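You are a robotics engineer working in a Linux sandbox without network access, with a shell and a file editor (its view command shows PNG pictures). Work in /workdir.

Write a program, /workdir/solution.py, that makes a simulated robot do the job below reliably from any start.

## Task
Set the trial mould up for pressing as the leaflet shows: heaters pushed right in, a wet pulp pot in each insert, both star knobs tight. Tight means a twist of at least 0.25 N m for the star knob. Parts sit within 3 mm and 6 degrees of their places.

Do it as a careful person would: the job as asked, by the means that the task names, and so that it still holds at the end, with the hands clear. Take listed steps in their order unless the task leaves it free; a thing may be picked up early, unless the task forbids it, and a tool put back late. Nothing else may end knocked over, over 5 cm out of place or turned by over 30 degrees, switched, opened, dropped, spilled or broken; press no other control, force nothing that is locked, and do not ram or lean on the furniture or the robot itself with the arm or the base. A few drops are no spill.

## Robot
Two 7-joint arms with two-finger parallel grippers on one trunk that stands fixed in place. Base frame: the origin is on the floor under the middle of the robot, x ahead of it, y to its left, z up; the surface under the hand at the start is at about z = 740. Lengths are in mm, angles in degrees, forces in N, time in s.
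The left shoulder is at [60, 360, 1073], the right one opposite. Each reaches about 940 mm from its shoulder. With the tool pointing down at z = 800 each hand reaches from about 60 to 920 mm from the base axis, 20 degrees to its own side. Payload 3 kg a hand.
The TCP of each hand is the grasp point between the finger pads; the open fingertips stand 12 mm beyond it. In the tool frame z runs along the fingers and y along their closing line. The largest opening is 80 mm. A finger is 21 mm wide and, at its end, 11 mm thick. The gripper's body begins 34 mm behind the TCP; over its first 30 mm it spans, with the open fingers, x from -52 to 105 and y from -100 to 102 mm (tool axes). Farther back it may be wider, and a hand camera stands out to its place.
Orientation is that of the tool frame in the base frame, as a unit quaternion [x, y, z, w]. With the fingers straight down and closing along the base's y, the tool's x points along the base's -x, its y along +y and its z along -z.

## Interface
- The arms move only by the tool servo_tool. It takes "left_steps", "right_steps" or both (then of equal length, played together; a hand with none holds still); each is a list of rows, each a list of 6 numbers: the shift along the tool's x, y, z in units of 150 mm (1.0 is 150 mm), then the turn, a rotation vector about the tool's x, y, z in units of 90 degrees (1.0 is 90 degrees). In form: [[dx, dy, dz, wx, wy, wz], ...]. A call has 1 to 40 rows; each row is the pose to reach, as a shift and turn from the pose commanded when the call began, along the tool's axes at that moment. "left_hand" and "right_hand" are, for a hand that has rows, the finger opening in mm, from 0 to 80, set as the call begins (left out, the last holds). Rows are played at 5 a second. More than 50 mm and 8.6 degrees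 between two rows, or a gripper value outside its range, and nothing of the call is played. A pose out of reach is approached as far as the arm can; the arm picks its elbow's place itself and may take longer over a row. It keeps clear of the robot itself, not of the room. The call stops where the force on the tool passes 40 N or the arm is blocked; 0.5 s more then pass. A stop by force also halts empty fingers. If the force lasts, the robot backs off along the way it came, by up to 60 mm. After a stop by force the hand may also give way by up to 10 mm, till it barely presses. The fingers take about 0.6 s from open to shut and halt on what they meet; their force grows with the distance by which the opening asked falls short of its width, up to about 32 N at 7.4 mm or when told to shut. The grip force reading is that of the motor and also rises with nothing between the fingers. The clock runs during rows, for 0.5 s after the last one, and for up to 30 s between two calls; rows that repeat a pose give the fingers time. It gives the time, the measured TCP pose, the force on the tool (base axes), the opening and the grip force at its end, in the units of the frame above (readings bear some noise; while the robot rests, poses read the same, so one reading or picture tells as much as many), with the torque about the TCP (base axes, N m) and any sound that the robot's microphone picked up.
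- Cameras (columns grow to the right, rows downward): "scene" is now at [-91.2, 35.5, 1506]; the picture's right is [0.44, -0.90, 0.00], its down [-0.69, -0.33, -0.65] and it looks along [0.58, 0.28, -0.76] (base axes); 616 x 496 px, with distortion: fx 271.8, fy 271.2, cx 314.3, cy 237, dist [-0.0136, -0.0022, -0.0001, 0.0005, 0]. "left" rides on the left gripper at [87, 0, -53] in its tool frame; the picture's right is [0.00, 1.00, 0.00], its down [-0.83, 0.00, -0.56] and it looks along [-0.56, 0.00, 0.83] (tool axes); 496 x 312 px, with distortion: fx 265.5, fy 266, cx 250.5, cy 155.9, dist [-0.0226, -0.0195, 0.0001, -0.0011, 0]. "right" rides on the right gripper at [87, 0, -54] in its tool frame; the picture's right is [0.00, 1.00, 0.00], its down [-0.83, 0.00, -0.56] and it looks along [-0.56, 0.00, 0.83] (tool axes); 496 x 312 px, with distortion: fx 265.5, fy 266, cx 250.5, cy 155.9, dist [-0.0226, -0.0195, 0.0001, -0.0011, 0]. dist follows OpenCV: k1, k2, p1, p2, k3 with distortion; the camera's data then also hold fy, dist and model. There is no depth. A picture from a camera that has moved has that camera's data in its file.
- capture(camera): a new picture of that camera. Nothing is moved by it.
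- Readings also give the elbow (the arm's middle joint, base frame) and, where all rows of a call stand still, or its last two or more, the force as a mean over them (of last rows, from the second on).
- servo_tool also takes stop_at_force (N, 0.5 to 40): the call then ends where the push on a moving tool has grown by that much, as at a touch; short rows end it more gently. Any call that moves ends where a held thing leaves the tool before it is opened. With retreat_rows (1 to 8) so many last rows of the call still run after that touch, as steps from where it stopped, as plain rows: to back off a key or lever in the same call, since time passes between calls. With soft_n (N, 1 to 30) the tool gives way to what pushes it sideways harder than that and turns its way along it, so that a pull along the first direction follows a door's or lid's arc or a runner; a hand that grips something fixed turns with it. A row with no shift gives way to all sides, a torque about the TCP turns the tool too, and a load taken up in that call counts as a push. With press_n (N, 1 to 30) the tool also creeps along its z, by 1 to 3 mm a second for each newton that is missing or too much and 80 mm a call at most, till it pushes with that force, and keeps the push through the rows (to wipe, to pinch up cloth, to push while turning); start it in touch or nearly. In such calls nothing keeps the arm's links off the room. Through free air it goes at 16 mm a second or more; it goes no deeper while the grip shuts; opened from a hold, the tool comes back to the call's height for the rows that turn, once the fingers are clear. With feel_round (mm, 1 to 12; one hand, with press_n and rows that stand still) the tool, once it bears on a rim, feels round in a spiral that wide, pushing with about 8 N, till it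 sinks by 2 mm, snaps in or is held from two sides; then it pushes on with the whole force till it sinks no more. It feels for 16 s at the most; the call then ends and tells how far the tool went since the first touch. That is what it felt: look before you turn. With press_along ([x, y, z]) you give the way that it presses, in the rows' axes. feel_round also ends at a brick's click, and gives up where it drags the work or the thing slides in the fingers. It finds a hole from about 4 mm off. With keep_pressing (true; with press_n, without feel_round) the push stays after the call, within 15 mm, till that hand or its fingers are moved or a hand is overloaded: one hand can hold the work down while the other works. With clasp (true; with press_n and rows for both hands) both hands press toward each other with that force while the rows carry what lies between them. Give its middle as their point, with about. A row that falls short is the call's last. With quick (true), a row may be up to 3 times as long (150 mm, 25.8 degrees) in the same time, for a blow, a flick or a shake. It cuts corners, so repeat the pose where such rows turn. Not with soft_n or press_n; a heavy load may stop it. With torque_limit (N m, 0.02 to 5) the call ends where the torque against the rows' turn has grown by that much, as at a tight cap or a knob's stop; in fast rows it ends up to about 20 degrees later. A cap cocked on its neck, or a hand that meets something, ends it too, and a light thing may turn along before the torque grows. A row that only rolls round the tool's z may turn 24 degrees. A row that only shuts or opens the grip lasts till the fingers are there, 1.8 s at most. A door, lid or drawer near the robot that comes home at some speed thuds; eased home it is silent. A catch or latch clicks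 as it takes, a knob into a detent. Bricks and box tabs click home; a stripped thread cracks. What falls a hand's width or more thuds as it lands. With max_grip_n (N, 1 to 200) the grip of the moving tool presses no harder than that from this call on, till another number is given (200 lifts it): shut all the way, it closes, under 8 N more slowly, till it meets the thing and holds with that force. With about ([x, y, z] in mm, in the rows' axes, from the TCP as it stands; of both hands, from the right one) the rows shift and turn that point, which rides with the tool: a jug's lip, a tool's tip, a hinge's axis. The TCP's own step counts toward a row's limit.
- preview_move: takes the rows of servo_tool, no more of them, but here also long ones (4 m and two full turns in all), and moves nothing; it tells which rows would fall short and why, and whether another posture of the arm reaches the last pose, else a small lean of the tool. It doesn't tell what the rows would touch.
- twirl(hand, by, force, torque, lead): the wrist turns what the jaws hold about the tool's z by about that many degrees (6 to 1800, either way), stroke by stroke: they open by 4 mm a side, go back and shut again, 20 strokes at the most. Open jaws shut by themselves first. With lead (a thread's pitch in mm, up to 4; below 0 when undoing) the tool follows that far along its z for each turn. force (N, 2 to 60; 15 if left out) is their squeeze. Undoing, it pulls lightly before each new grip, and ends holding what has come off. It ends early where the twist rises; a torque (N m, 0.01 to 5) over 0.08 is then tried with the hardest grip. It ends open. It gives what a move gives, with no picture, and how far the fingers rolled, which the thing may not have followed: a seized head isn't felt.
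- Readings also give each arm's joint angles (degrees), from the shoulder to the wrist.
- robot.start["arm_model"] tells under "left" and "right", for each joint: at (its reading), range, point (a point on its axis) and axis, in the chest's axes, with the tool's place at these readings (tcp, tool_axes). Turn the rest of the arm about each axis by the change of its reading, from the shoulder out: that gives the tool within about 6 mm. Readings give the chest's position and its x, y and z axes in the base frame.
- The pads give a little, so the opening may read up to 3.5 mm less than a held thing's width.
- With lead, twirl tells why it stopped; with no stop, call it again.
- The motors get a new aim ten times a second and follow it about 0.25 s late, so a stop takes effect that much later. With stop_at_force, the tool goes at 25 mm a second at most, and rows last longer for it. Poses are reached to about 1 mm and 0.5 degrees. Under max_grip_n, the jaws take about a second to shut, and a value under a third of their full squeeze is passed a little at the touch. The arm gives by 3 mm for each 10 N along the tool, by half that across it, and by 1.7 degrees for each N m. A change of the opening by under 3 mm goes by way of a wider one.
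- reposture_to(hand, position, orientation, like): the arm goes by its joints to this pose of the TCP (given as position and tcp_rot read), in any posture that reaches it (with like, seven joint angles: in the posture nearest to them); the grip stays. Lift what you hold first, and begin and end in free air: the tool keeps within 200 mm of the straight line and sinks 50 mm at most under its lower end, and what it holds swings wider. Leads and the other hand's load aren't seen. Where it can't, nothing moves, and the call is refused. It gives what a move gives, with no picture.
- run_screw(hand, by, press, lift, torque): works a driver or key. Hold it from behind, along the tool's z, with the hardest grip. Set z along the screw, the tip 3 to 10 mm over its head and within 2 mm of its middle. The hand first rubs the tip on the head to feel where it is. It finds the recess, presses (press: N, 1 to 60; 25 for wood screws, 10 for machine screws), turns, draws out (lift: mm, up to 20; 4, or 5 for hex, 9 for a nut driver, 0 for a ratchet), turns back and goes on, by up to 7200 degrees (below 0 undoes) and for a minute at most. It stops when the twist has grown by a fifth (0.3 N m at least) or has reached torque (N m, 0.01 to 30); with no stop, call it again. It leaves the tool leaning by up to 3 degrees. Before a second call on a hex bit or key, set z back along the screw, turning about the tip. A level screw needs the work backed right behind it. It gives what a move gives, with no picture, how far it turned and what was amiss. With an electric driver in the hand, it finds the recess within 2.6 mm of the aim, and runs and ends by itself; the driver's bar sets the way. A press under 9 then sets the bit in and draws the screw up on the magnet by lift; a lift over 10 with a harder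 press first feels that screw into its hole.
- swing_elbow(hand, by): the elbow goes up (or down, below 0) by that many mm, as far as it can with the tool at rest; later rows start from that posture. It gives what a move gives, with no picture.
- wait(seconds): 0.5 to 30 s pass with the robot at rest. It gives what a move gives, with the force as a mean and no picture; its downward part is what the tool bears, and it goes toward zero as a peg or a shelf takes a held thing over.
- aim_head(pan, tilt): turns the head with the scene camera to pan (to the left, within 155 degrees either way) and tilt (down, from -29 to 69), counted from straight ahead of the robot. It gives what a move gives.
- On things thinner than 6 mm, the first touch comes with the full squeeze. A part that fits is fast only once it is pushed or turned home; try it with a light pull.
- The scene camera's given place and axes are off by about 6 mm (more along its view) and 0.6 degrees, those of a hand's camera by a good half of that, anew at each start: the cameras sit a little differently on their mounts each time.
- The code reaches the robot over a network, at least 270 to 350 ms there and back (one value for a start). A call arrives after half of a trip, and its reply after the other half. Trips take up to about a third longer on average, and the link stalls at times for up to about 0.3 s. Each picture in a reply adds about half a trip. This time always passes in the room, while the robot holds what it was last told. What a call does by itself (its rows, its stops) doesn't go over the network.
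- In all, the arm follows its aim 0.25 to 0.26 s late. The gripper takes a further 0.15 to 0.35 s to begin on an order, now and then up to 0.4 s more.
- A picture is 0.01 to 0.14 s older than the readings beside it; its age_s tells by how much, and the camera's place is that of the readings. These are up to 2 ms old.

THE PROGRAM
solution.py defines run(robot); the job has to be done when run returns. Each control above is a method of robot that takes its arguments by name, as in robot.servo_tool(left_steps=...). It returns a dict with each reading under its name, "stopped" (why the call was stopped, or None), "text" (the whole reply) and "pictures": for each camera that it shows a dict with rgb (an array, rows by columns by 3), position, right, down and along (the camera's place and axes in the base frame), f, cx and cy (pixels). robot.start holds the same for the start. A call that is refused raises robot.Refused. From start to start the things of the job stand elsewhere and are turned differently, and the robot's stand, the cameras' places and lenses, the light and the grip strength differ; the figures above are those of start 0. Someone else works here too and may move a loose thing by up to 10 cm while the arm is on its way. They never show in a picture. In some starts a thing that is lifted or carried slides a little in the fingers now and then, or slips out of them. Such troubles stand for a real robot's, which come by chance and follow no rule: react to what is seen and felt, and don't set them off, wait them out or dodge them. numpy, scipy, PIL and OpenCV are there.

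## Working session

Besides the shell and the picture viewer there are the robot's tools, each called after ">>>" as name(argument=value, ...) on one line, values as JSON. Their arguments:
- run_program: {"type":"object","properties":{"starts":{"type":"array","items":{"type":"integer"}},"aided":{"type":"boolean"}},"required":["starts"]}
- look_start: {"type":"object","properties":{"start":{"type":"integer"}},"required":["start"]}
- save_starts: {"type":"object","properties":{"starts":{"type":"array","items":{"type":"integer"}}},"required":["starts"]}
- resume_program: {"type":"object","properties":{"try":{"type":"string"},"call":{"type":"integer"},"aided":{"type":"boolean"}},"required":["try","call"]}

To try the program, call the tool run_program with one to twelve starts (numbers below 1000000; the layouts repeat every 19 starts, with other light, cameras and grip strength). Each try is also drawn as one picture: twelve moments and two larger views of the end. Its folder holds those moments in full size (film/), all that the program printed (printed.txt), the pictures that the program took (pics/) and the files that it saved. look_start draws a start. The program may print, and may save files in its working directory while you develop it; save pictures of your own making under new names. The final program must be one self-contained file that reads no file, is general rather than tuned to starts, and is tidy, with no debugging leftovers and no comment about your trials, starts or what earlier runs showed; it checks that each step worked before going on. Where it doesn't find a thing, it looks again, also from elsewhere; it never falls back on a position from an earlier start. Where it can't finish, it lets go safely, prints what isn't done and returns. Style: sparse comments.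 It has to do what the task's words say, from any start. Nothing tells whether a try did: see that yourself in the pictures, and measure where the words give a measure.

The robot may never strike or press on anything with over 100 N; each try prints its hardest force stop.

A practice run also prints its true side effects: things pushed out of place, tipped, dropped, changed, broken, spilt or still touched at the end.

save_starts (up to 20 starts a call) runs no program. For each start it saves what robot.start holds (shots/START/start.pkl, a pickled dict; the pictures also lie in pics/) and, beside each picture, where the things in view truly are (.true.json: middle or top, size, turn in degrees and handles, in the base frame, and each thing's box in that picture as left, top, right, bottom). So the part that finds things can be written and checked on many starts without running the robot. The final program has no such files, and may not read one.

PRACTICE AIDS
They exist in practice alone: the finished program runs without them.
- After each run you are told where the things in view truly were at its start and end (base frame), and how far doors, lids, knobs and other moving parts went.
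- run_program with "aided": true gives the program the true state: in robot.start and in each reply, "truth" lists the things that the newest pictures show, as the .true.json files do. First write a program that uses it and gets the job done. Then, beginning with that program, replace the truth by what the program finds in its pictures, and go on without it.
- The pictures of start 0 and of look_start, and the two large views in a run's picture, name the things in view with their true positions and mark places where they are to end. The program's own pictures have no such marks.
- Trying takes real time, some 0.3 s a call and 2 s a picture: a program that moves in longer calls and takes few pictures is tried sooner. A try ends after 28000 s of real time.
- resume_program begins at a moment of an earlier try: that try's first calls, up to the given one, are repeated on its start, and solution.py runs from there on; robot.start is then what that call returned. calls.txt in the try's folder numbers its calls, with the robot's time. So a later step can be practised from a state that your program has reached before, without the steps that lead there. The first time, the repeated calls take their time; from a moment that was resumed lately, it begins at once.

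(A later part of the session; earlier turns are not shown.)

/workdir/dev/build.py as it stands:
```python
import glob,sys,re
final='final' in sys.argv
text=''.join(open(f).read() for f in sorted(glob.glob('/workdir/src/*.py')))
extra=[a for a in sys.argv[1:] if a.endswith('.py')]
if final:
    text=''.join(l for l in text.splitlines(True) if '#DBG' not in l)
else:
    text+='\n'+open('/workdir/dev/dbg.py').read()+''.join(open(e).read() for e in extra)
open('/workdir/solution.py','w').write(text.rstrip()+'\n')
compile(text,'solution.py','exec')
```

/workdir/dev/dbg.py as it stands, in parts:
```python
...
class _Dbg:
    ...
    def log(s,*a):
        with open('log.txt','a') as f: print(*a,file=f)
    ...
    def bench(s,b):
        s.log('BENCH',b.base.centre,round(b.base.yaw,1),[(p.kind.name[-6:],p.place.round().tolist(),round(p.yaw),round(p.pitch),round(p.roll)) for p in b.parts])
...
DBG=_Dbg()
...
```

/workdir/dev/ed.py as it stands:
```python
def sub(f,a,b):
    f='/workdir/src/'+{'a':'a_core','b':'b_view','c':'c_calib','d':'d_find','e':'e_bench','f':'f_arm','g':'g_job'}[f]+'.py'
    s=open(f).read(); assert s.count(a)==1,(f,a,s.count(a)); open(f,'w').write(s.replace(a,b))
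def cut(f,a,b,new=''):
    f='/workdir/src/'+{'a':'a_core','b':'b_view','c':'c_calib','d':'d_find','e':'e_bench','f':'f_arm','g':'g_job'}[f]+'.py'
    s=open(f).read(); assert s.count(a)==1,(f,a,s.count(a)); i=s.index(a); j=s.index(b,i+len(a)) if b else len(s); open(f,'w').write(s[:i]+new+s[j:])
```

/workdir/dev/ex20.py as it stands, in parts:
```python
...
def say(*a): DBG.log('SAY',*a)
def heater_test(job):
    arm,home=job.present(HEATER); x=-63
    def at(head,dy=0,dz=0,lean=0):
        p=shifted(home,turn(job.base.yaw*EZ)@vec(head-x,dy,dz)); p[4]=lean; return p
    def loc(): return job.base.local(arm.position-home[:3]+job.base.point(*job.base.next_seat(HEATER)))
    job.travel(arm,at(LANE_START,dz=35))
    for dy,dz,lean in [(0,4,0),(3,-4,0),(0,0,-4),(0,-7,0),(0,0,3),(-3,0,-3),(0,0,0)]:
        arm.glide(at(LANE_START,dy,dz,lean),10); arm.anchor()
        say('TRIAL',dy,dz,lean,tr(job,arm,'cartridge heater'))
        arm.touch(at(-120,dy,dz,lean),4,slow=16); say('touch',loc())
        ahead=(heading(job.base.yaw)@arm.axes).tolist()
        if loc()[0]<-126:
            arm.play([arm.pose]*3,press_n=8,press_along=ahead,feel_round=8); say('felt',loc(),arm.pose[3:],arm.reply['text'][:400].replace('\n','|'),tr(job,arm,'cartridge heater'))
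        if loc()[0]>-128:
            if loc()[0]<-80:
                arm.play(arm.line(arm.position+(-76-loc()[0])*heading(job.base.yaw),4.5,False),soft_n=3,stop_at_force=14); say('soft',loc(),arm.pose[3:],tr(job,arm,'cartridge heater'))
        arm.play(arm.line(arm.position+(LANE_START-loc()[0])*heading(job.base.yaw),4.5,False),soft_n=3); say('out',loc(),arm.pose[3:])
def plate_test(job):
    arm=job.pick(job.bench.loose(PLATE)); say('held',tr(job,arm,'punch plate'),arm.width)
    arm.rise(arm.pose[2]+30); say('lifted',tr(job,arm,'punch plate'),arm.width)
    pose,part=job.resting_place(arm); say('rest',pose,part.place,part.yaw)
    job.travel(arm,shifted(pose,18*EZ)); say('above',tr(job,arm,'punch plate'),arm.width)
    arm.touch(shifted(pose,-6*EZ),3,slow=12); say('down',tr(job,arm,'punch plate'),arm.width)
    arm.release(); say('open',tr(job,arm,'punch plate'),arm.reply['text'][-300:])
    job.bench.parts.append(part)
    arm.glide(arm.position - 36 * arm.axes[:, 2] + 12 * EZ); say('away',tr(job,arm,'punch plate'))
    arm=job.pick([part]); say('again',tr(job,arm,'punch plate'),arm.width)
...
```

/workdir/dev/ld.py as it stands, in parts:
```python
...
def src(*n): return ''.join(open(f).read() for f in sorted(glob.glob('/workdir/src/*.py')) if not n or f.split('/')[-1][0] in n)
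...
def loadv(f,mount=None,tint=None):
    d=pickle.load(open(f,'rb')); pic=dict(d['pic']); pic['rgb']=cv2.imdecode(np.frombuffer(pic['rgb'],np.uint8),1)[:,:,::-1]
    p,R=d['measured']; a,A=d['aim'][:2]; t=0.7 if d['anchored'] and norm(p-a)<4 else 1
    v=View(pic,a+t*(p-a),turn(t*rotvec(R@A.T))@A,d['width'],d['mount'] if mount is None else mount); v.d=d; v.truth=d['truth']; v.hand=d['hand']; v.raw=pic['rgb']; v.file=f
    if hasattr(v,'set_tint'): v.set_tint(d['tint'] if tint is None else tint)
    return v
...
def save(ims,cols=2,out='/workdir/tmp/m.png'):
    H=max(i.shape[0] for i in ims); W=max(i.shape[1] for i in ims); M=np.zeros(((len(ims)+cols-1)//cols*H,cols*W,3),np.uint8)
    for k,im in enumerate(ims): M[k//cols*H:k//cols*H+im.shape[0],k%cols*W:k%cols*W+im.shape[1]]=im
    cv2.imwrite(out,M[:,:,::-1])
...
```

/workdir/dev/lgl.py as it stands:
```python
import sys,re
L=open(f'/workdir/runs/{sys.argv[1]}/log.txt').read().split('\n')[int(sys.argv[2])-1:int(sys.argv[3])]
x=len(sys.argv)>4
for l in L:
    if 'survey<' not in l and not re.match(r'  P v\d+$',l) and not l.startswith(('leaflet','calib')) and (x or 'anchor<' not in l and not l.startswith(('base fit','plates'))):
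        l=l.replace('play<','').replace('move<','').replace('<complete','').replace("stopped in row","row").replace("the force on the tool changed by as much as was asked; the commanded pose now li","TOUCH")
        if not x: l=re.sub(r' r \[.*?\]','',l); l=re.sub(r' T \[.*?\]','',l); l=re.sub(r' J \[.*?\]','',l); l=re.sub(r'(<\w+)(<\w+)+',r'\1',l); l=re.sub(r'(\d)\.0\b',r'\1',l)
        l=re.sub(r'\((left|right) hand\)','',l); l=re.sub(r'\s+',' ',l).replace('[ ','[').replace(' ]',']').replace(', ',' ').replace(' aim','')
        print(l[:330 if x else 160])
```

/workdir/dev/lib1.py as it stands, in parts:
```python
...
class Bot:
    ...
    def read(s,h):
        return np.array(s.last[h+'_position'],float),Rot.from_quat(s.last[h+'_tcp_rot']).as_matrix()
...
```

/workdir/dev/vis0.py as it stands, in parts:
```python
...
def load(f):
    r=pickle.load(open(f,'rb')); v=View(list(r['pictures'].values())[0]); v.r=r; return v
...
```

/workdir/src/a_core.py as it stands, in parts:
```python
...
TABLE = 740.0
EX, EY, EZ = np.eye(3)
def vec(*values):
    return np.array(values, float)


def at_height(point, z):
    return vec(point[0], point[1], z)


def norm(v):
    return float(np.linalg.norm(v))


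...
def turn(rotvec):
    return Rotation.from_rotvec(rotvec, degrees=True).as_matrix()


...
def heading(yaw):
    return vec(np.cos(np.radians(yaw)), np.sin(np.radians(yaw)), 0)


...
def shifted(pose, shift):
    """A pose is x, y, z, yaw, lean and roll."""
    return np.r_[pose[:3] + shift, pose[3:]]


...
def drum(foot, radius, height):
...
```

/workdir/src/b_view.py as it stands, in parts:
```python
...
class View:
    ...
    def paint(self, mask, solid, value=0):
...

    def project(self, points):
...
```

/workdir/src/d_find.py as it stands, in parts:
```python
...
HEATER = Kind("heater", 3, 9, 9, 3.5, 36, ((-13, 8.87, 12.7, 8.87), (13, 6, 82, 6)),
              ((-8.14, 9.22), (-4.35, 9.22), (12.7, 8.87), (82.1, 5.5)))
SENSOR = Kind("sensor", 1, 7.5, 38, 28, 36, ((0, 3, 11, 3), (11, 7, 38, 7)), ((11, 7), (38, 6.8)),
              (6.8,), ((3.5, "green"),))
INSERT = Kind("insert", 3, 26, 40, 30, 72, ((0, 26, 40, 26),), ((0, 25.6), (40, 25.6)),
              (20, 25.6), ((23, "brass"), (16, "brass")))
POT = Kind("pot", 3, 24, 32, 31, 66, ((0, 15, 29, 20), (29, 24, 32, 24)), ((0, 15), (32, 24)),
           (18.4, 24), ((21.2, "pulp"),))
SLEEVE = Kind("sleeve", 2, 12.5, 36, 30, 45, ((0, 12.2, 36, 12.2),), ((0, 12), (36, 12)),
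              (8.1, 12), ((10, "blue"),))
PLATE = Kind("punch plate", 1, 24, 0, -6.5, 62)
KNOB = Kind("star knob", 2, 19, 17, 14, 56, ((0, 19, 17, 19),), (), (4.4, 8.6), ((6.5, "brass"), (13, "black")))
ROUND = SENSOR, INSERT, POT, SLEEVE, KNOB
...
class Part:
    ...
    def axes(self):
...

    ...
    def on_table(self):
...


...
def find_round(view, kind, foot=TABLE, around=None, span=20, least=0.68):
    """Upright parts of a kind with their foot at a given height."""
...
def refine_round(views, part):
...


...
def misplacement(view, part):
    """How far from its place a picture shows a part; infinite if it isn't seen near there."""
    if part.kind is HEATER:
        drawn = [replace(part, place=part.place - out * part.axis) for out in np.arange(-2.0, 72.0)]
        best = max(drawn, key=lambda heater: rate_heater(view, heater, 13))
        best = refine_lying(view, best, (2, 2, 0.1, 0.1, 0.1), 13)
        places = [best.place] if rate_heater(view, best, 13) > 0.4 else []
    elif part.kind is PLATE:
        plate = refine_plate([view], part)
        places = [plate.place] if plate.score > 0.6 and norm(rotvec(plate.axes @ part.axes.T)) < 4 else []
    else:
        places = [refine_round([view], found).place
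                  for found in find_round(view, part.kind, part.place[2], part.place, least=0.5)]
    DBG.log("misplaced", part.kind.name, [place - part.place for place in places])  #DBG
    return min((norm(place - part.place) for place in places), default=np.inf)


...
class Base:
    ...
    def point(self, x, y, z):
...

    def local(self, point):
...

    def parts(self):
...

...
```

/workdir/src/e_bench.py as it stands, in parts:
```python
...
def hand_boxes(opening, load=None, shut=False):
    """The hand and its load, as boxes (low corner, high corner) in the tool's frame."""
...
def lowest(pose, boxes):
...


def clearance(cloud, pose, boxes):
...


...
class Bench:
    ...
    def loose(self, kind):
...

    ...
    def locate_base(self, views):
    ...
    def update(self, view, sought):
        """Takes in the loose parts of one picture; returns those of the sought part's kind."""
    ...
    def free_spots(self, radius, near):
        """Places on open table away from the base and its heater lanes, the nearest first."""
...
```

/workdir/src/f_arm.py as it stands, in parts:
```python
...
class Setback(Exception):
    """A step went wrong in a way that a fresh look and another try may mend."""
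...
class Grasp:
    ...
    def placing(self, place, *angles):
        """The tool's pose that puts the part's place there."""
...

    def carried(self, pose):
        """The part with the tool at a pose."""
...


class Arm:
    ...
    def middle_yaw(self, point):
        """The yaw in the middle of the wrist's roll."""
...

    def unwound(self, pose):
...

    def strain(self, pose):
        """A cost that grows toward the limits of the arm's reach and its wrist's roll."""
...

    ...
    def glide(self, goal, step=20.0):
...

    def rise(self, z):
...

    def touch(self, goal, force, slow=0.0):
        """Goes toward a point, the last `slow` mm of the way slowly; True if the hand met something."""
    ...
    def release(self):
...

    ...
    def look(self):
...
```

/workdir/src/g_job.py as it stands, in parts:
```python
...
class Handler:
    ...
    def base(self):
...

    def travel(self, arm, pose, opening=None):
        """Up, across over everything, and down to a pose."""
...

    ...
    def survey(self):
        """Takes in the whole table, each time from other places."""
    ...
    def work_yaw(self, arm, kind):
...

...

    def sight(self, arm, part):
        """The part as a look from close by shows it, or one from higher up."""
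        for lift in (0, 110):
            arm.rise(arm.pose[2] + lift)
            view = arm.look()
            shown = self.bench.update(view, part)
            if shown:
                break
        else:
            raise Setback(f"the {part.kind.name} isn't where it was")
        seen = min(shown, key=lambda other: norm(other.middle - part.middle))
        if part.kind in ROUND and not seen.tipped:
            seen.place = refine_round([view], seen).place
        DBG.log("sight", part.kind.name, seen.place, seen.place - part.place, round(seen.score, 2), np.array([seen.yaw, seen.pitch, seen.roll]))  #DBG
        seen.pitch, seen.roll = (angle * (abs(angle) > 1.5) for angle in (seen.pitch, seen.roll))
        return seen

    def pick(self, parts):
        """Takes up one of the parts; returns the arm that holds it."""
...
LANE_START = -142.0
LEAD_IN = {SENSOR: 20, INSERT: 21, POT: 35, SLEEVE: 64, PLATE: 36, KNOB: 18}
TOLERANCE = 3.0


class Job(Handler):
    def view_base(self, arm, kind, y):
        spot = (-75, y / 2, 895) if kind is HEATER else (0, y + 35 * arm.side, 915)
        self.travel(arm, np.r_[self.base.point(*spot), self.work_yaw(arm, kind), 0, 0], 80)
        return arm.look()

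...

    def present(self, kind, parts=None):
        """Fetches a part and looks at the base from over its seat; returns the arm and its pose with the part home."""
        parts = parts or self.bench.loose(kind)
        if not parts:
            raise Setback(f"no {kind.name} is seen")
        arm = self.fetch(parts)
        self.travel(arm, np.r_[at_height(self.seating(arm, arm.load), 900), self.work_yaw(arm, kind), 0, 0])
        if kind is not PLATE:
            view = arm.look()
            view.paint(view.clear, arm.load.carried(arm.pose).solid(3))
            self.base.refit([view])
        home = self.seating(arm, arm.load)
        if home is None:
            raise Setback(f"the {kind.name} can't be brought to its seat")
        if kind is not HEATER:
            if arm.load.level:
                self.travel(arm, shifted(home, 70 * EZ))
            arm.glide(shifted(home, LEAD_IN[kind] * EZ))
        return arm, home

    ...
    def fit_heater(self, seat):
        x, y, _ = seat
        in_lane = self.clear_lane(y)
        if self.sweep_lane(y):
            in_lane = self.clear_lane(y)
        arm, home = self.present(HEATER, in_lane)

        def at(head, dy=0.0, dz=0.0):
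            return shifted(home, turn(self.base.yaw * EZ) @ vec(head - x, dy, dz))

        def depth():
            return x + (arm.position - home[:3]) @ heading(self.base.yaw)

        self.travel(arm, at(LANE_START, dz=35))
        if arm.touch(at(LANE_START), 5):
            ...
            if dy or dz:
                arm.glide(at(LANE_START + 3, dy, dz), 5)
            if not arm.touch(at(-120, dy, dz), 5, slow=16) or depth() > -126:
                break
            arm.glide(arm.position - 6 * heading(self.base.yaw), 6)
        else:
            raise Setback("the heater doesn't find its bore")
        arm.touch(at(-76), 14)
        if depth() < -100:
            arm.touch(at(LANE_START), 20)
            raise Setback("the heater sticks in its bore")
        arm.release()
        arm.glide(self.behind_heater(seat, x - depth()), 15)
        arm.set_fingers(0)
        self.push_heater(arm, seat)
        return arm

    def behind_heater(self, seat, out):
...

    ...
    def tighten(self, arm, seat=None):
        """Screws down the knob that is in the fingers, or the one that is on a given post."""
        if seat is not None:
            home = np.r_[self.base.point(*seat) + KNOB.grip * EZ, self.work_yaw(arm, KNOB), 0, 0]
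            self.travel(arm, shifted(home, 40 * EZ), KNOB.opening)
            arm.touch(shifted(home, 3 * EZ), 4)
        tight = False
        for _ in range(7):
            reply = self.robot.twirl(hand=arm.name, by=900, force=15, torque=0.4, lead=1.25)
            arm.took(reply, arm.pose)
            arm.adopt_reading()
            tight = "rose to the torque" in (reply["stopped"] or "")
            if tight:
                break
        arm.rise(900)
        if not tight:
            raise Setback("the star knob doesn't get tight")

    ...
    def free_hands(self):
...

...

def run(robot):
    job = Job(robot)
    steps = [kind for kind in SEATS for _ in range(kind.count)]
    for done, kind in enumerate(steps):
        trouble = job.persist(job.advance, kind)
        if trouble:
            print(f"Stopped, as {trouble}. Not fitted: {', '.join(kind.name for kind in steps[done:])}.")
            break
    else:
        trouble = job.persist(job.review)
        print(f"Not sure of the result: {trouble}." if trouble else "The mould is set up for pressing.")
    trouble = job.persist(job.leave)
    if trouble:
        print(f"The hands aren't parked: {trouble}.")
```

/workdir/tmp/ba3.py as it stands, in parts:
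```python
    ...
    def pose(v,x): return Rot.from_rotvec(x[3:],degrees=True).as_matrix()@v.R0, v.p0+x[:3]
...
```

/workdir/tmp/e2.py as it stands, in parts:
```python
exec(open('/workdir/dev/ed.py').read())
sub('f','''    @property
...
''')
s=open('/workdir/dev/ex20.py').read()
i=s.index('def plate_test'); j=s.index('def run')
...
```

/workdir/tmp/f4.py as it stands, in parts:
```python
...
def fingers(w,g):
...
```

```bash
cd /workdir; grep -l "isn't seen in its seat" runs/*/log.txt; for r in 023_start36 024_start20 024_start35 024_start32 023_start33 023_start35; do echo == $r; grep -E -B3 "^misplaced" runs/$r/log.txt | grep -E "^misplaced|  P v" | cut -c1-60 | sed -E 's/(P v[0-9]+).*/\1/' | paste - - | sed -e 's/misplaced//; s/array//g' | grep -E "sleeve|knob|plate"; done
```

```text
runs/023_start36/log.txt
runs/024_start20/log.txt
== 023_start36
  P v087	 sleeve [([ 0.08, -0.16,  0.  ])]
  P v091	 sleeve [([0.02, 0.58, 0.  ])]
  P v095	 punch plate [([-0.52, -0.82, -0.88])]
  P v099	 star knob [([0.03, 0.8 , 0.  ])]
  P v103	 star knob [([0.05, 0.88, 0.  ])]
== 024_start20
  P v061	 sleeve []
  P v074	 sleeve [([-0.07,  1.1 ,  0.  ])]
  P v075	 sleeve [([-0.06,  1.32,  0.  ])]
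  P v095	 sleeve []
  P v099	 sleeve [([0.03, 0.96, 0.  ])]
  P v109	 punch plate [([ 0.51, -0.37, -1.31])]
  P v114	 star knob [([ 0.56, -0.01,  0.  ])]
  P v127	 star knob []
  P v145	 star knob []
  P v163	 star knob [([-0.14, -0.26,  0.  ])]
  P v176	 star knob [([-0.11,  1.27,  0.  ])]
  P v189	 star knob [([0.  , 0.79, 0.  ])]
== 024_start35
  P v110	 sleeve [([ 0.36, -1.55,  0.  ])]
  P v114	 sleeve [([ 0.31, -0.22,  0.  ])]
  P v129	 punch plate []
  P v145	 punch plate []
  P v174	 punch plate []
  P v190	 punch plate []
  P v215	 punch plate []
== 024_start32
  P v163	 sleeve []
  P v178	 sleeve [([-0.13,  0.9 ,  0.  ])]
  P v179	 sleeve [([0.09, 0.78, 0.  ])]
  P v186	 sleeve [([ 1.16, -0.53,  0.  ])]
  P v201	 punch plate []
  P v227	 punch plate []
  P v251	 punch plate []
  P v270	 punch plate []
  P v289	 punch plate []
== 023_start33
  P v058	 sleeve [([-0.06, -0.77,  0.  ])]
  P v062	 sleeve [([ 0.47, -1.23,  0.  ])]
== 023_start35
  P v056	 sleeve [([-0.18, -1.06,  0.  ])]
  P v060	 sleeve [([ 0.05, -0.34,  0.  ])]
```

```bash
cd /workdir; cat > tmp/s1.py <<'E'
exec(open('/workdir/dev/ld.py').read()); exec(src())
np.set_printoptions(precision=1,suppress=True)
ims=[]
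for r,ns in (('023_start36',(87,91)),('024_start20',(61,74,75,95,99)),('024_start35',(110,114)),('024_start32',(163,178,179,186)),('023_start33',(58,62)),('023_start35',(56,60))):
  for n in ns:
    v=loadv(f'runs/{r}/v{n:03d}.pkl')
    ts=[t for t in v.truth if 'sleeve' in t['name'] and t['centre'][2]>800]
    if not ts: print(r,n,'none'); continue
    t=min(ts,key=lambda t:norm((vec(*t['centre'])-v.tcp)[:2]))
    foot=at_height(t['centre'],792)
    a=[round(p.score,2) for p in find_round(v,SLEEVE,792,foot,least=0.1)]
    keep=v.clear.copy()
    v.paint(v.clear,np.vstack([drum(foot+40*EZ,7.5,2),drum(foot+42*EZ,4,13)]))
    b=find_round(v,SLEEVE,792,foot,least=0.1)
    print(r,n,t['centre'],a,[(round(p.score,2),refine_round([v],p).place-foot) for p in b])
    u=v.project(foot+36*EZ).astype(int); im=v.raw[max(u[1]-40,0):u[1]+40,u[0]-40:u[0]+40]
    ims.append(cv2.resize(np.ascontiguousarray(im),None,fx=3,fy=3,interpolation=cv2.INTER_CUBIC))
save(ims,6)
E
python3 tmp/s1.py
```

```text
023_start36 87 [555.0, 90.0, 810.0] [0.57] [(0.74, array([0.5, 0.2, 0. ]))]
023_start36 91 [555.0, 310.0, 810.0] [0.51] [(0.66, array([0.5, 1.2, 0. ]))]
024_start20 61 [605.0, 90.0, 810.0] [0.47] [(0.63, array([-0.7,  2.2,  0. ]))]
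024_start20 74 [605.0, 90.0, 810.0] [0.51] [(0.64, array([0.7, 1.7, 0. ]))]
024_start20 75 [605.0, 90.0, 810.0] [0.51] [(0.65, array([0.7, 2. , 0. ]))]
024_start20 95 [605.0, 90.0, 810.0] [] []
024_start20 99 [605.0, 310.0, 810.0] [0.53] [(0.67, array([-0.5,  1.5,  0. ]))]
024_start35 110 [505.0, 40.0, 810.0] [0.62] [(0.77, array([ 0.4, -1.8,  0. ]))]
024_start35 114 [505.0, 260.0, 810.0] [0.58] [(0.7, array([ 0.7, -0.2,  0. ]))]
024_start32 163 [505.0, 40.0, 810.0] [0.47] [(0.64, array([0.1, 1.5, 0. ]))]
024_start32 178 [505.0, 40.0, 810.0] [0.54] [(0.66, array([-0.6,  1.1,  0. ]))]
024_start32 179 [505.0, 40.0, 810.0] [0.53] [(0.65, array([-0.2,  1.4,  0. ]))]
024_start32 186 [505.0, 260.0, 810.0] [0.59] [(0.63, array([ 1. , -0.6,  0. ]))]
023_start33 58 [505.0, -10.0, 810.0] [0.6] [(0.74, array([-0.4, -0.7,  0. ]))]
023_start33 62 [505.0, 210.0, 810.0] [0.54] [(0.74, array([ 0.3, -1.2,  0. ]))]
023_start35 56 [505.0, 40.0, 810.0] [0.64] [(0.77, array([-0.6, -0.9,  0. ]))]
023_start35 60 [505.0, 261.0, 810.0] [0.59] [(0.74, array([ 0. , -1.1,  0. ]))]
```

View /workdir/tmp/m.png

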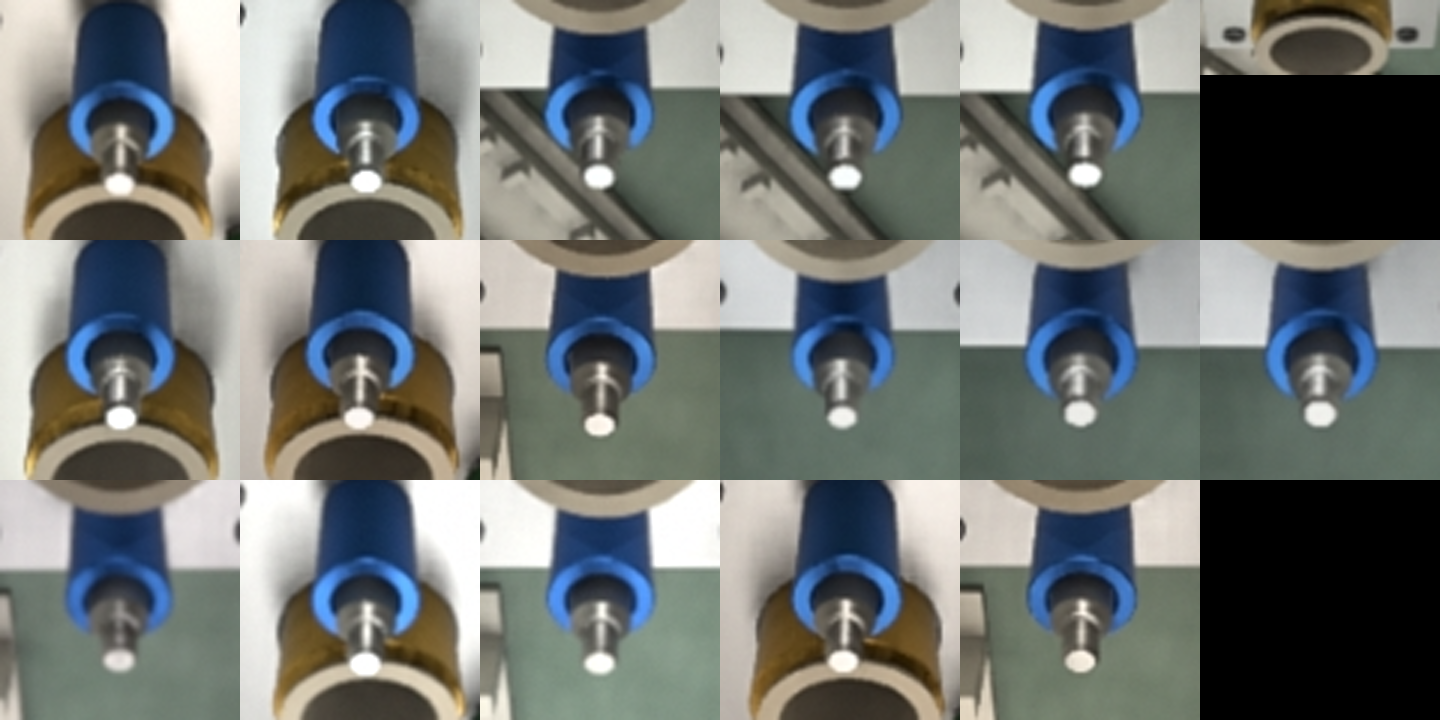

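```bash
cd /workdir; n=$(grep -n "STEP 14" runs/024_start20/log.txt | head -1 | cut -d: -f1); m=$(grep -n "STEP 13" runs/024_start20/log.txt | head -1 | cut -d: -f1); echo $m $n; python3 dev/lgl.py 024_start20 $m $((n+10)) | cut -c1-200 | head -120
```

```text
589 624
STEP 13 star knob (0 -110 838)
grasp right star knob [575.5 -256.61 754. 90. -0. 0.] 0 2
 M 901.8 l travel<park [392. 650. 980.] -0 0 0 d [-0.8 -0.1 0.3] F [-0.7 -0.6 0.5] w 80 0 
 M 906.5 r travel<pick [575.5 -256.6 802.] 90 0 0 d [-0.1 0.4 -7.5] F [0.2 0.1 -0.2] w 56.1 0.1 
 P v110 r knob [574 -259 749] y-144 t0
sight star knob [573.9 -258.3 740.] [-1.6 -1.69 0.] 0.98 [0. 0. 0.]
grasp right star knob [573.9 -258.3 754. 90. -0. 0.] 0 2
 M 908.5 r glide<pick [573.9 -258.3 792.4] 90 0 0 d [-0.9 -1. -6.9] F [-0.3 0.5 -0.2] w 56.1 0.1 
 M 911.3 r touch<pick [573.9 -258.3 754.] 90 0 0 d [-0.8 -1. -2.4] F [1.3 -0.7 -0.5] w 56.1 0.4 ['row 9 : the force on the tool changed by as much as was asked;
SETBACK grasp failed
 M 912.9 r glide<pick [573.9 -258.3 802.] 90 0 0 d [-2.9 0.1 0.6] F [0.5 0.3 0] w 56.1 0 
grasp right star knob [573.9 -258.3 754. 120. -0. 0.] 0 1
 M 916.5 r travel<pick [573.9 -258.3 802.] 120 0 0 d [0.1 -1.1 0.2] F [-0.3 0.1 0.4] w 56.1 0.1 
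 P v111 r knob [574 -259 749] y-144 t0
sight star knob [574.18 -259.13 740.] [0.29 -0.83 0.] 0.96 [0. 0. 0.]
grasp right star knob [574.18 -259.13 754. 120. -0. 0.] 0 2
 M 918.5 r glide<pick [574.2 -259.1 792.4] 120 0 0 d [0.5 0.5 1.] F [-0.7 0.8 -0.3] w 56.1 0 
 M 921.2 r touch<pick [574.2 -259.1 754.] 120 0 0 d [-0.9 -0.2 0.5] F [0.9 0.9 -0.4] w 56.1 0 
 M 923.2 r grip<pick [574.2 -259.1 754.] 120 0 0 d [-1.1 -0.2 0.2] F [0.3 0.2 0.4] w 36 33.2 
 P v112 r knob [574 -259 749] y-144 t0
 M 929.7 r travel<present [604.4 90.7 900.] 90 0 0 d [-1.2 -0.3 1.9] F [-0.4 -0.1 -0.2] w 36 32.8 
 P v113 sleeve [605 90 810] y-3 t0 r knob [603 90 896] y-174 t0
 M 931.7 r glide<present [604.7 90.8 870.1] 90 0 0 d [-1. -0.1 -1.2] F [-1 0.5 -1] w 36 32.7 
 M 934 r touch<fit_knob [604.7 90.8 852.1] 90 0 0 d [1. 0.1 6.9] F [3.4 1.8 -3.7] w 35.4 33 ['row 7 : the force on the tool changed by as much as was asked; the
 M 990.3 r tighten<fit_knob [604.7 90.8 859.] 90 0 0 d [-0.9 0.2 -0.9] F [-0.2 0.1 0.1] w 54.8 0.1 ['fingers rolled: 900' 'strokes: 6']
 M 1057.6 r tighten<fit_knob [603.8 91. 858.1] -90 0 -1 d [0.9 -0.6 -3.5] F [-0.4 0.6 -0.3] w 54.7 0.1 ['fingers rolled: 890' 'strokes: 6']
 M 1121.8 r tighten<fit_knob [604.7 90.4 854.6] -81 -0 0 d [-0.5 -1.1 -0.3] F [0 0.1 -0.9] w 54.6 0.1 ['fingers rolled: 595' 'strokes: 6' 'stopped: the twist at
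 M 1123.3 r glide<rise [604.2 89.3 900.] 35 -0 -0 d [1. 0.3 -0.8] F [-0.7 0.2 -0.4] w 54.6 0 
 M 1127.6 r travel<view_base [604.7 55.5 915.] 90 0 0 d [0. 1.1 -0.3] F [0.3 0.1 0.3] w 79.4 0.1 
 P v114 sleeve [605 90 810] y-3 t0 r knob [605 90 846] y22 t0
misplaced star knob [array([0.56 -0.01 0.])]
STEP 14 star knob (0 110 838)
SETBACK no star knob is seen
 M 1134.1 r travel<park [400. -500. 980.] -0 0 0 d [0.5 -0.6 1.5] F [0.4 0.2 -0.3] w 79.4 0 
```

```bash
cd /workdir; python3 dev/lgl.py 024_start20 634 900 | cut -c1-210 | grep -v -E "travel<park|P v[0-9]+ ?$" | head -90; grep -E "^BENCH" runs/024_start20/log.txt | cut -c1-500
```

```text
BENCH [604.03 199.69 0.] 0 [('r knob' [829 -117 740] 0 0 0)]
STEP 14 star knob (0 110 838)
 M 1168.1 l travel<view_base [604. 344.7 915.] -90 0 0 d [-1.9 -1.5 0.5] F [-0.1 0.5 -0.3] w 80.1 0 
 P v127 sleeve [605 310 810] y-11 t0
misplaced star knob []
grasp right star knob [829.21 -116.97 756.73 70. 24. 0.] 24 95
 M 1179.5 r travel<pick [822.5 -135.3 800.6] 70 24 0 d [2.7 -1.5 0.6] F [0.8 -0.4 0.2] w 55.4 0.1 
 P v128 r knob [827 -118 749] y-69 t0
sight star knob [828.22 -118.57 740.] [-0.99 -1.61 0.] 0.92 [0. 0. 0.]
grasp right star knob [828.22 -118.57 756.73 70. 24. 0.] 24 93
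 M 1181.7 r glide<pick [822.9 -133.2 791.8] 70 24 0 d [0.4 -0.1 -1.3] F [0.7 0.9 -0.3] w 55.4 0 
 M 1184.3 r touch<pick [828.2 -118.6 756.7] 70 24 0 d [1.6 -0.6 -0.8] F [-0.2 -0.1 -0.3] w 55.4 0.1 
 M 1186.9 r grip<pick [828.2 -118.6 756.7] 70 24 0 d [1.6 -0.8 -0.9] F [0.7 0.2 0.2] w 35.4 32.6 
 P v129 r knob [829 -118 749] y-68 t1
set down star knob [424. 0. 756.08 25. 24. 0.] [424.15 0.07 740.] 25 0
 M 1196.7 r travel<set_down [424. 0. 774.1] 25 24 0 d [0.5 2.1 -0.2] F [-0.1 -0.3 0.1] w 35.4 32.8 
 M 1199.3 r touch<set_down [424. 0. 750.1] 25 24 0 d [0.6 0.4 5.] F [-0.4 -0.7 0] w 35.4 33.1 ['row 9 : the force on the tool changed by as much as was asked; t
 M 1201.1 r set_fingers<release [424. 0. 755.1] 25 24 0 d [0.6 0.5 0.] F [0.1 -0.5 -0.8] w 55.6 0.1 
 M 1202.5 r glide<rise [424. 0. 804.1] 25 24 0 d [0.4 -0.9 2.1] F [0.9 0.1 0.2] w 55.6 0.2 
grasp left star knob [424.15 0.07 754. -75. -0. 0.] 0 5
 M 1216.2 l travel<pick [424.2 0.1 802.] -75 0 0 d [-2.6 1.4 4.] F [-0.4 0 0.2] w 55.9 0.1 
 P v130 r knob [425 1 749] y-112 t0
sight star knob [424.41 1.27 740.] [0.26 1.2 0.] 0.97 [0. 0. 0.]
grasp left star knob [424.41 1.27 754. -80. -0. 0.] 0 5
 M 1218.2 l glide<pick [424.4 1.3 792.4] -80 0 0 d [-2.2 1.7 4.3] F [0.6 -0.9 -0.7] w 55.9 0.1 
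 M 1220.9 l touch<pick [424.4 1.3 754.] -80 0 0 d [-3.3 2.6 4.4] F [-0.2 0.1 -0.2] w 55.9 0.1 
 M 1223.1 l grip<pick [424.4 1.3 754.] -80 0 0 d [-3.5 2.7 4.] F [-0.1 0.2 0.8] w 36.4 33.2 
 P v131 r knob [422 0 749] y-113 t0
 M 1229.5 l travel<present [604.5 312.7 900.] -90 0 0 d [-4.5 0.5 1.7] F [0 -0.4 -0.1] w 36.4 33 
 P v132 sleeve [605 310 810] y-11 t0 r knob [600 310 894] y-123 t1
 M 1231.2 l glide<present [604.4 312.8 874.] -90 0 0 d [-2.4 -0.1 2.1] F [0.1 -0.5 -0.1] w 36.4 32.6 
 M 1233.9 l touch<fit_knob [604.4 312.8 856.] -90 0 0 d [-3. 3.4 8.4] F [0 0.1 0.6] w 36.4 33.1 ['row 9 : TOUCH']
 M 1259.1 l tighten<fit_knob [604.4 312.8 864.4] -90 0 0 d [-2.7 2.7 -3.9] F [0.9 0.4 -0.3] w 0 25.8 ['heard: thud' 'fingers rolled: 140' 'strokes: 2' 'stopped:
 M 1261.5 l tighten<fit_knob [601.7 315.5 860.5] -50 1 -0 d [0. 0. 0.] F [-0.5 -0.4 0.1] w 0 26 ['fingers rolled: 0' 'strokes: 0' 'stopped: the jaws are shut an
 M 1263.8 l tighten<fit_knob [601.7 315.5 860.5] -50 1 -0 d [0. 0. 0.] F [0.5 0.8 0] w 0 26.2 ['fingers rolled: 0' 'strokes: 0' 'stopped: the jaws are shut and 
 M 1266.1 l tighten<fit_knob [601.7 315.5 860.5] -50 1 -0 d [0. 0. 0.] F [0.8 0.4 0.3] w 0 25.6 ['fingers rolled: 0' 'strokes: 0' 'stopped: the jaws are shut an
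 M 1268.4 l tighten<fit_knob [601.7 315.5 860.5] -50 1 -0 d [0. 0. 0.] F [-0.5 -0.8 0.1] w 0 25.8 ['fingers rolled: 0' 'strokes: 0' 'stopped: the jaws are shut 
 M 1270.7 l tighten<fit_knob [601.7 315.5 860.5] -50 1 -0 d [0. 0. 0.] F [0 -0.4 0.8] w 0 25.8 ['fingers rolled: 0' 'strokes: 0' 'stopped: the jaws are shut and
 M 1273.1 l tighten<fit_knob [601.7 315.5 860.5] -50 1 -0 d [0. 0. 0.] F [-0.4 0 0.5] w 0 26.1 ['fingers rolled: 0' 'strokes: 0' 'stopped: the jaws are shut and
 M 1274.4 l glide<rise [601.7 315.5 900.] -50 1 -0 d [-0.8 1.2 -0.9] F [0.9 0.2 -0.4] w 0 25.6 
SETBACK the star knob doesn't get tight
 P v140 insert [605 136 800] y-23 t0 lp pot [605 136 810] y-58 t0
BENCH [605.56 200.14 0.] 0.1 [('r knob' [596 361 740] 0 0 0)]
STEP 14 star knob (0 110 838)
 M 1315 l travel<view_base [605.4 345.1 915.] -90 0 0 d [1.1 -9.2 0.3] F [-0.6 0.2 0.9] w 80 0 
 P v145 sleeve [605 310 810] y-11 t0 r knob [596 361 749] y-97 t180
misplaced star knob []
grasp left star knob [596.04 360.66 756.73 -80. 24. 0.] 24 193
 M 1318.5 l travel<pick [592.7 379.9 800.6] -80 24 0 d [1.8 -8.3 -0.8] F [-0.2 0.4 -1] w 55.9 0 
 P v146 r knob [596 361 749] y-97 t180
sight star knob [595.71 364.09 740.] [-0.33 3.42 0.] 0.78 [0. 0. 0.]
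grasp left star knob [595.71 364.09 756.73 -80. 24. 0.] 24 195
 M 1320.8 l glide<pick [593. 379.5 791.8] -80 24 0 d [0.9 -7. -0.3] F [0.6 -0.1 -0.4] w 55.9 0 
 M 1323.4 l touch<pick [595.7 364.1 756.7] -80 24 0 d [-0.6 -8. -0.2] F [-0.6 0 -0.1] w 55.9 0.1 
 M 1325.4 l grip<pick [595.7 364.1 756.7] -80 24 0 d [-0.6 -8.1 -0.2] F [-1 0 0.4] w 35 33 
 P v147 r knob [594 361 749] y-96 t180
set down star knob [552. 400. 756.5 -80. 24. 0.] [550.64 407.74 740.] -80.00000000000003 0
 M 1329.5 l travel<set_down [552. 400. 774.5] -80 24 0 d [-0.1 -8.2 -0.3] F [0.3 1.1 -0.3] w 35 32.3 
 M 1332.1 l touch<set_down [552. 400. 750.5] -80 24 0 d [-1.3 -9.4 6.9] F [-0.9 -0.2 0.4] w 35 32.7 ['row 9 : TOUCH']
 M 1333.9 l set_fingers<release [552. 400. 757.4] -80 24 0 d [0.3 -10. -1.4] F [-0.6 0.5 -0.2] w 56.1 0 
 M 1335.4 l glide<rise [552. 400. 804.5] -80 24 0 d [-1. -6.8 -2.7] F [-0.3 0.5 -0.1] w 56.1 0.1 
grasp left star knob [550.64 407.74 754. -90. -0. 0.] 0 0
 M 1338.8 l travel<pick [550.6 407.7 802.] -90 0 0 d [-1.2 1.7 -0.7] F [0.1 0.4 0.6] w 56.1 0.2 
 P v148 r knob [551 396 749] y-96 t180
sight star knob [551.63 397.23 740.] [0.99 -10.5 0.] 0.96 [0. 0. 0.]
grasp left star knob [551.63 397.23 754. -90. -0. 0.] 0 11
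 M 1341.1 l glide<pick [551.6 397.2 792.4] -90 0 0 d [-1.4 -0.8 1.5] F [-0.1 0.2 -0.7] w 56.1 0 
 M 1343.7 l touch<pick [551.6 397.2 754.] -90 0 0 d [-0.5 1.1 -0.8] F [0.5 -0.8 0] w 56.1 0.1 
 M 1346 l grip<pick [551.6 397.2 754.] -90 0 0 d [-0.5 1.2 -1.1] F [-0.1 0.9 0.1] w 36.1 32.7 
 P v149 r knob [551 396 749] y-96 t180
 M 1349.6 l travel<present [604.9 311.1 900.] -90 0 0 d [-0.2 1.5 0.8] F [0.4 -0.5 0.4] w 36.1 33.6 
 P v150 sleeve [605 310 810] y-11 t0 r knob [604 310 896] y-96 t180
 M 1351.5 l glide<present [604.9 311.2 869.2] -90 0 0 d [-0.1 0.2 -0.4] F [-0.7 -0.5 -0.6] w 36.1 32.5 
 M 1354 l touch<fit_knob [604.9 311.2 851.2] -90 0 0 d [-0.1 0.3 9.3] F [-0.3 0.1 0.9] w 36.1 33 ['row 8 : TOUCH']
 M 1420.1 l tighten<fit_knob [604.9 311.2 860.5] -90 0 0 d [-0.7 -1. -1.1] F [-0.4 0.8 -0.2] w 55.3 0.1 ['fingers rolled: 900' 'strokes: 7']
 M 1487.4 l tighten<fit_knob [604.2 310.2 859.4] -91 -0 -1 d [1.4 -0.2 -0.4] F [0.5 -0.2 0.4] w 54.9 0.1 ['fingers rolled: 900' 'strokes: 7']
 M 1555 l tighten<fit_knob [605.6 310. 859.] -91 -0 -0 d [0.3 -0.5 -0.5] F [-0.4 -0.7 0.5] w 54.9 0.1 ['fingers rolled: 900' 'strokes: 7']
 M 1622.5 l tighten<fit_knob [605.9 309.5 858.5] -92 -0 -1 d [-0.5 0.1 -0.9] F [-0.5 0 -0.6] w 54.4 0 ['fingers rolled: 900' 'strokes: 7']
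 M 1689.7 l tighten<fit_knob [605.4 309.6 857.6] -92 0 -1 d [0.2 0. 2.] F [0.5 0 0.2] w 54.5 0.2 ['fingers rolled: 900' 'strokes: 7']
 M 1757.4 l tighten<fit_knob [605.6 309.6 859.6] -93 0 -1 d [-0.3 -0.6 -0.2] F [0.3 -1.1 -0.2] w 54.5 0.1 ['fingers rolled: 900' 'strokes: 7']
 M 1825.8 l tighten<fit_knob [605.3 309. 859.4] -93 0 -1 d [-0.2 -0.5 0.5] F [-0.4 -0.2 -0.4] w 54.5 0 ['fingers rolled: 900' 'strokes: 7']
 M 1827.2 l glide<rise [605.1 308.5 900.] -94 0 -1 d [-0.6 1.3 -0.6] F [0.4 -0.5 -0.3] w 54.5 0.1 
SETBACK the star knob doesn't get tight
 P v155 insert [605 264 800] y-120 t0 lp pot [605 264 810] y-28 t0
BENCH [604.83 199.55 0.] 0.1 []
STEP 14 star knob (0 110 838)
 M 1866.2 l travel<view_base [604.5 344.5 915.] -90 0 0 d [2.7 1.6 -0.4] F [-0.4 1.5 -0.5] w 79.9 0.1 
 P v163 sleeve [605 310 810] y-11 t0 r knob [605 310 847] y71 t180
misplaced star knob [array([-0.14 -0.26 0.])]
 M 1868.7 l travel<tighten [603.1 311. 892.] -90 0 0 d [0.8 0.2 -1.3] F [-0.4 0.2 0.6] w 55.4 0.1 
BENCH [604.28 199.88   0.  ] 0.1 [('heater', [541.0, -75.0, 764.0], 36, 0, 0), ('heater', [509.0, -27.0, 764.0], 35, 0, 0), ('heater', [575.0, -122.0, 764.0], 35, 0, 0), ('sensor', [434.0, 161.0, 740.0], 0, 0, 0), ('insert', [429.0, 593.0, 740.0], 0, 0, 0), ('insert', [461.0, 430.0, 740.0], 0, 0, 0), ('insert', [460.0, 506.0, 740.0], 0, 0, 0), ('pot', [551.0, 625.0, 740.0], 0, 0, 0), ('pot', [473.0, 312.0, 740.0], 0, 0, 0), ('pot', [571.0, 418.0, 740.0], 0, 0, 0), ('sleeve', [496.0, 168.0, 740.0
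BENCH [605.04 200.32   0.  ] 0.3 [('sleeve', [741.0, -97.0, 740.0], 0, 0, 0), ('r knob', [575.0, -260.0, 740.0], 0, 0, 0), ('r knob', [827.0, -120.0, 740.0], 0, 0, 0), (' plate', [611.0, 634.0, 765.0], -82, 0, 67)]
BENCH [604.66 199.42   0.  ] 0.2 [('sleeve', [583.0, 389.0, 740.0], 0, 0, 0), ('r knob', [575.0, -257.0, 740.0], 0, 0, 0), (' plate', [611.0, 634.0, 764.0], -83, 0, 65)]
BENCH [604.03 199.69   0.  ] 0.0 [('r knob', [829.0, -117.0, 740.0], 0, 0, 0)]
BENCH [605.56 200.14   0.  ] 0.1 [('r knob', [596.0, 361.0, 740.0], 0, 0, 0)]
BENCH [604.83 199.55   0.  ] 0.1 []
BENCH [605.13 199.73   0.  ] 0.1 []
BENCH [604.61 199.6    0.  ] 0.2 []
```

```bash
cd /workdir; python3 - <<'E'
exec(open('/workdir/dev/ed.py').read())
sub('d',"part.place, least=0.5)]","part.place, least=0.38)]")
cut('g',"    def sight(self, arm, part):","        DBG.log(\"sight\"",'''    def sight(self, arm, part):
        """The part as a look from close by shows it, or one from higher up."""
        close = arm.pose
        for lift in (0, 110):
            arm.rise(close[2] + lift)
            view = arm.look()
            shown = self.bench.update(view, part)
            if shown:
                break
        else:
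            raise Setback(f"the {part.kind.name} isn't where it was")
        seen = min(shown, key=lambda other: norm(other.middle - part.middle))
        if part.kind in ROUND and not seen.tipped:
            seen.place = refine_round([view], seen).place
        if lift and norm(seen.middle - part.middle) < 8:
            arm.glide(close)
''')
cut('g',"    def view_base(self, arm, kind, y):","    def present(",'''    def view_base(self, arm, kind, y, shift=(0, 0)):
        x, y, z = (-75, y / 2, 895) if kind is HEATER else (0, y + 35 * arm.side, 915)
        yaw = self.work_yaw(arm, kind)
        self.travel(arm, np.r_[self.base.point(x, y, z) + turn(yaw * EZ) @ vec(*shift, 0), yaw, 0, 0], 80)
        return arm.look()

    def inspect(self, arm, kind, seat):
        """Looks at the base afresh, if need be from several places, and tells how far a part is from its seat."""
        found, off = False, np.inf
        self.base.fitted.append((kind, seat))
        try:
            for shift in VIEWPOINTS:
                view = self.view_base(arm, kind, seat[1], shift)
                found |= self.bench.locate_base([view])
                off = min(off, misplacement(view, self.base.parts()[-1]))
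                if found and off < TOLERANCE:
                    break
        finally:
            self.base.fitted.pop()
        if not found:
            raise Setback("the mould's base isn't seen")
        return off

''')
sub('g',"TOLERANCE = 3.0\n",'''TOLERANCE = 3.0
VIEWPOINTS = (0, 0), (25, 25), (-15, -30)
# Yaw and lean with which a heater's tip tries its bore; it may sit askew in the fingers.
POKES = sorted(((1.5 * i, 1.6 * (k + i % 2 / 2)) for i in range(-2, 3) for k in range(-5, 6)),
               key=lambda poke: np.hypot(1.6 * poke[0], poke[1] - 0.2))[:22]
''')
cut('g',"        def at(head, dy=0.0, dz=0.0):","        if depth() < -100:",'''        def at(head, yaw=0.0, lean=0.0):
            return arm.load.placing(self.base.point(head, y, z), home[3] + yaw, lean, 0)

        def depth():
            return self.base.local(arm.load.carried(arm.pose).place)[0]

        self.travel(arm, shifted(at(LANE_START), 35 * EZ))
        if arm.touch(at(LANE_START), 5):
            raise Setback("the heater met something before the base")
        for poke in POKES:
            arm.glide(at(LANE_START + 3, *poke), 5)
            if not arm.touch(at(-120, *poke), 5, slow=16) or depth() > -126:
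                break
            arm.glide(arm.position - 6 * heading(self.base.yaw), 6)
        else:
            raise Setback("the heater doesn't find its bore")
        DBG.log("poke", POKES.index(poke), poke)  #DBG
        arm.touch(at(-76, *poke), 14)
''')
sub('g',"        x, y, _ = seat\n        in_lane","        x, y, z = seat\n        in_lane")
sub('g',"        arm, home = self.present(HEATER, in_lane)\n","        arm, home = self.present(HEATER, in_lane)\n")
sub('g',"""            arm.touch(at(LANE_START), 20)
            raise Setback("the heater sticks in its bore")
        arm.release()
        arm.glide(self.behind_heater(seat, x - depth()), 15)
""","""            arm.touch(at(LANE_START, *poke), 20)
            raise Setback("the heater sticks in its bore")
        behind = self.behind_heater(seat, x - depth())
        arm.release()
        arm.glide(behind, 15)
""")
sub('g',"""            if tight:
                break
        arm.rise(900)""","""            if tight or arm.width < KNOB.radius:
                break
        arm.rise(900)""")
E
sed -n '/def fit_heater/,/def behind_heater/p' src/g_job.py
python3 - <<'E'
import numpy as np
P=sorted(((1.5 * i, 1.6 * (k + i % 2 / 2)) for i in range(-2, 3) for k in range(-5, 6)),
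               key=lambda poke: np.hypot(1.6 * poke[0], poke[1] - 0.2))[:22]
print(np.round(P,1).tolist())
E
```

```text
    def fit_heater(self, seat):
        x, y, z = seat
        in_lane = self.clear_lane(y)
        if self.sweep_lane(y):
            in_lane = self.clear_lane(y)
        arm, home = self.present(HEATER, in_lane)

        def at(head, yaw=0.0, lean=0.0):
            return arm.load.placing(self.base.point(head, y, z), home[3] + yaw, lean, 0)

        def depth():
            return self.base.local(arm.load.carried(arm.pose).place)[0]

        self.travel(arm, shifted(at(LANE_START), 35 * EZ))
        if arm.touch(at(LANE_START), 5):
            raise Setback("the heater met something before the base")
        for poke in POKES:
            arm.glide(at(LANE_START + 3, *poke), 5)
            if not arm.touch(at(-120, *poke), 5, slow=16) or depth() > -126:
                break
            arm.glide(arm.position - 6 * heading(self.base.yaw), 6)
        else:
            raise Setback("the heater doesn't find its bore")
        DBG.log("poke", POKES.index(poke), poke)  #DBG
        arm.touch(at(-76, *poke), 14)
        if depth() < -100:
            arm.touch(at(LANE_START, *poke), 20)
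            raise Setback("the heater sticks in its bore")
        behind = self.behind_heater(seat, x - depth())
        arm.release()
        arm.glide(behind, 15)
        arm.set_fingers(0)
        self.push_heater(arm, seat)
        return arm

    def behind_heater(self, seat, out):
[[0.0, 0.0], [0.0, 1.6], [0.0, -1.6], [-1.5, 0.8], [1.5, 0.8], [-1.5, -0.8], [1.5, -0.8], [0.0, 3.2], [-1.5, 2.4], [1.5, 2.4], [0.0, -3.2], [-1.5, -2.4], [1.5, -2.4], [-1.5, 4.0], [1.5, 4.0], [0.0, 4.8], [-3.0, 0.0], [3.0, 0.0], [-1.5, -4.0], [1.5, -4.0], [-3.0, 1.6], [0.0, -4.8]]
```

```bash
cd /workdir; sed -i 's/np.hypot(1.6 \* poke\[0\], poke\[1\] - 0.2)/np.hypot(1.9 * poke[0], poke[1] - 0.2)/' src/g_job.py
python3 - <<'E'
s=open('/workdir/dev/ex20.py').read()
head=s[:s.index('def heater_test')]; plate=s[s.index('def plate_test'):s.index('def run(')]
open('/workdir/dev/ex21.py','w').write(head+plate+'''
_grasps=grasps
def topple(job,kind):
    global grasps
    grasps=lambda part: [(c,g) for c,g in _grasps(part) if g.level==24]
    arm=job.pick(job.bench.loose(kind)); g=arm.load
    grasps=_grasps
    cloud,boxes=job.bench.cloud(),hand_boxes(kind.opening,g.solid)
    lean=-25 if kind is SENSOR else -45
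    for spot,tw in product(job.bench.free_spots(42,at_height(job.base.centre,TABLE))[::3],(0,40,-40,80,-80,130,-130)):
        yaw=arm.pose[3]+tw
        p=g.carried(np.r_[spot,yaw,lean,0]).on_table(); pose=arm.unwound(g.placing(p.place,yaw,lean,0))
        pose[2]+=max(0,TABLE+3-lowest(pose,boxes))
        if arm.strain(pose)<2 and clearance(cloud,pose,boxes)>15: break
    job.travel(arm,pose); arm.release(); arm.glide(arm.position-40*arm.axes[:,2]+30*EZ)
    say('toppled',kind.name,spot); job.bench.parts.append(replace(p,pitch=90.0).on_table())
    job.travel(arm,np.r_[at_height(spot,830),arm.middle_yaw(spot)+20,0,0]); arm.look()
    job.travel(arm,np.r_[at_height(spot,810),arm.middle_yaw(spot)-50,0,0]); arm.look()
    job.travel(arm,np.r_[at_height(spot,920),arm.middle_yaw(spot)+80,0,0]); arm.look()
def run(robot):
    job=Job(robot); job.survey()
    p=job.bench.loose(PLATE)
    if p and p[0].tipped: return plate_test(job)
    for kind in (SENSOR,SLEEVE,POT,INSERT):
        try: topple(job,kind)
        except Setback as e: say('SB',e); job.free_hands()
    say('SURVEY'); job.survey()
''')
E
python3 dev/build.py dev/ex21.py
```

```text
(no output)
```

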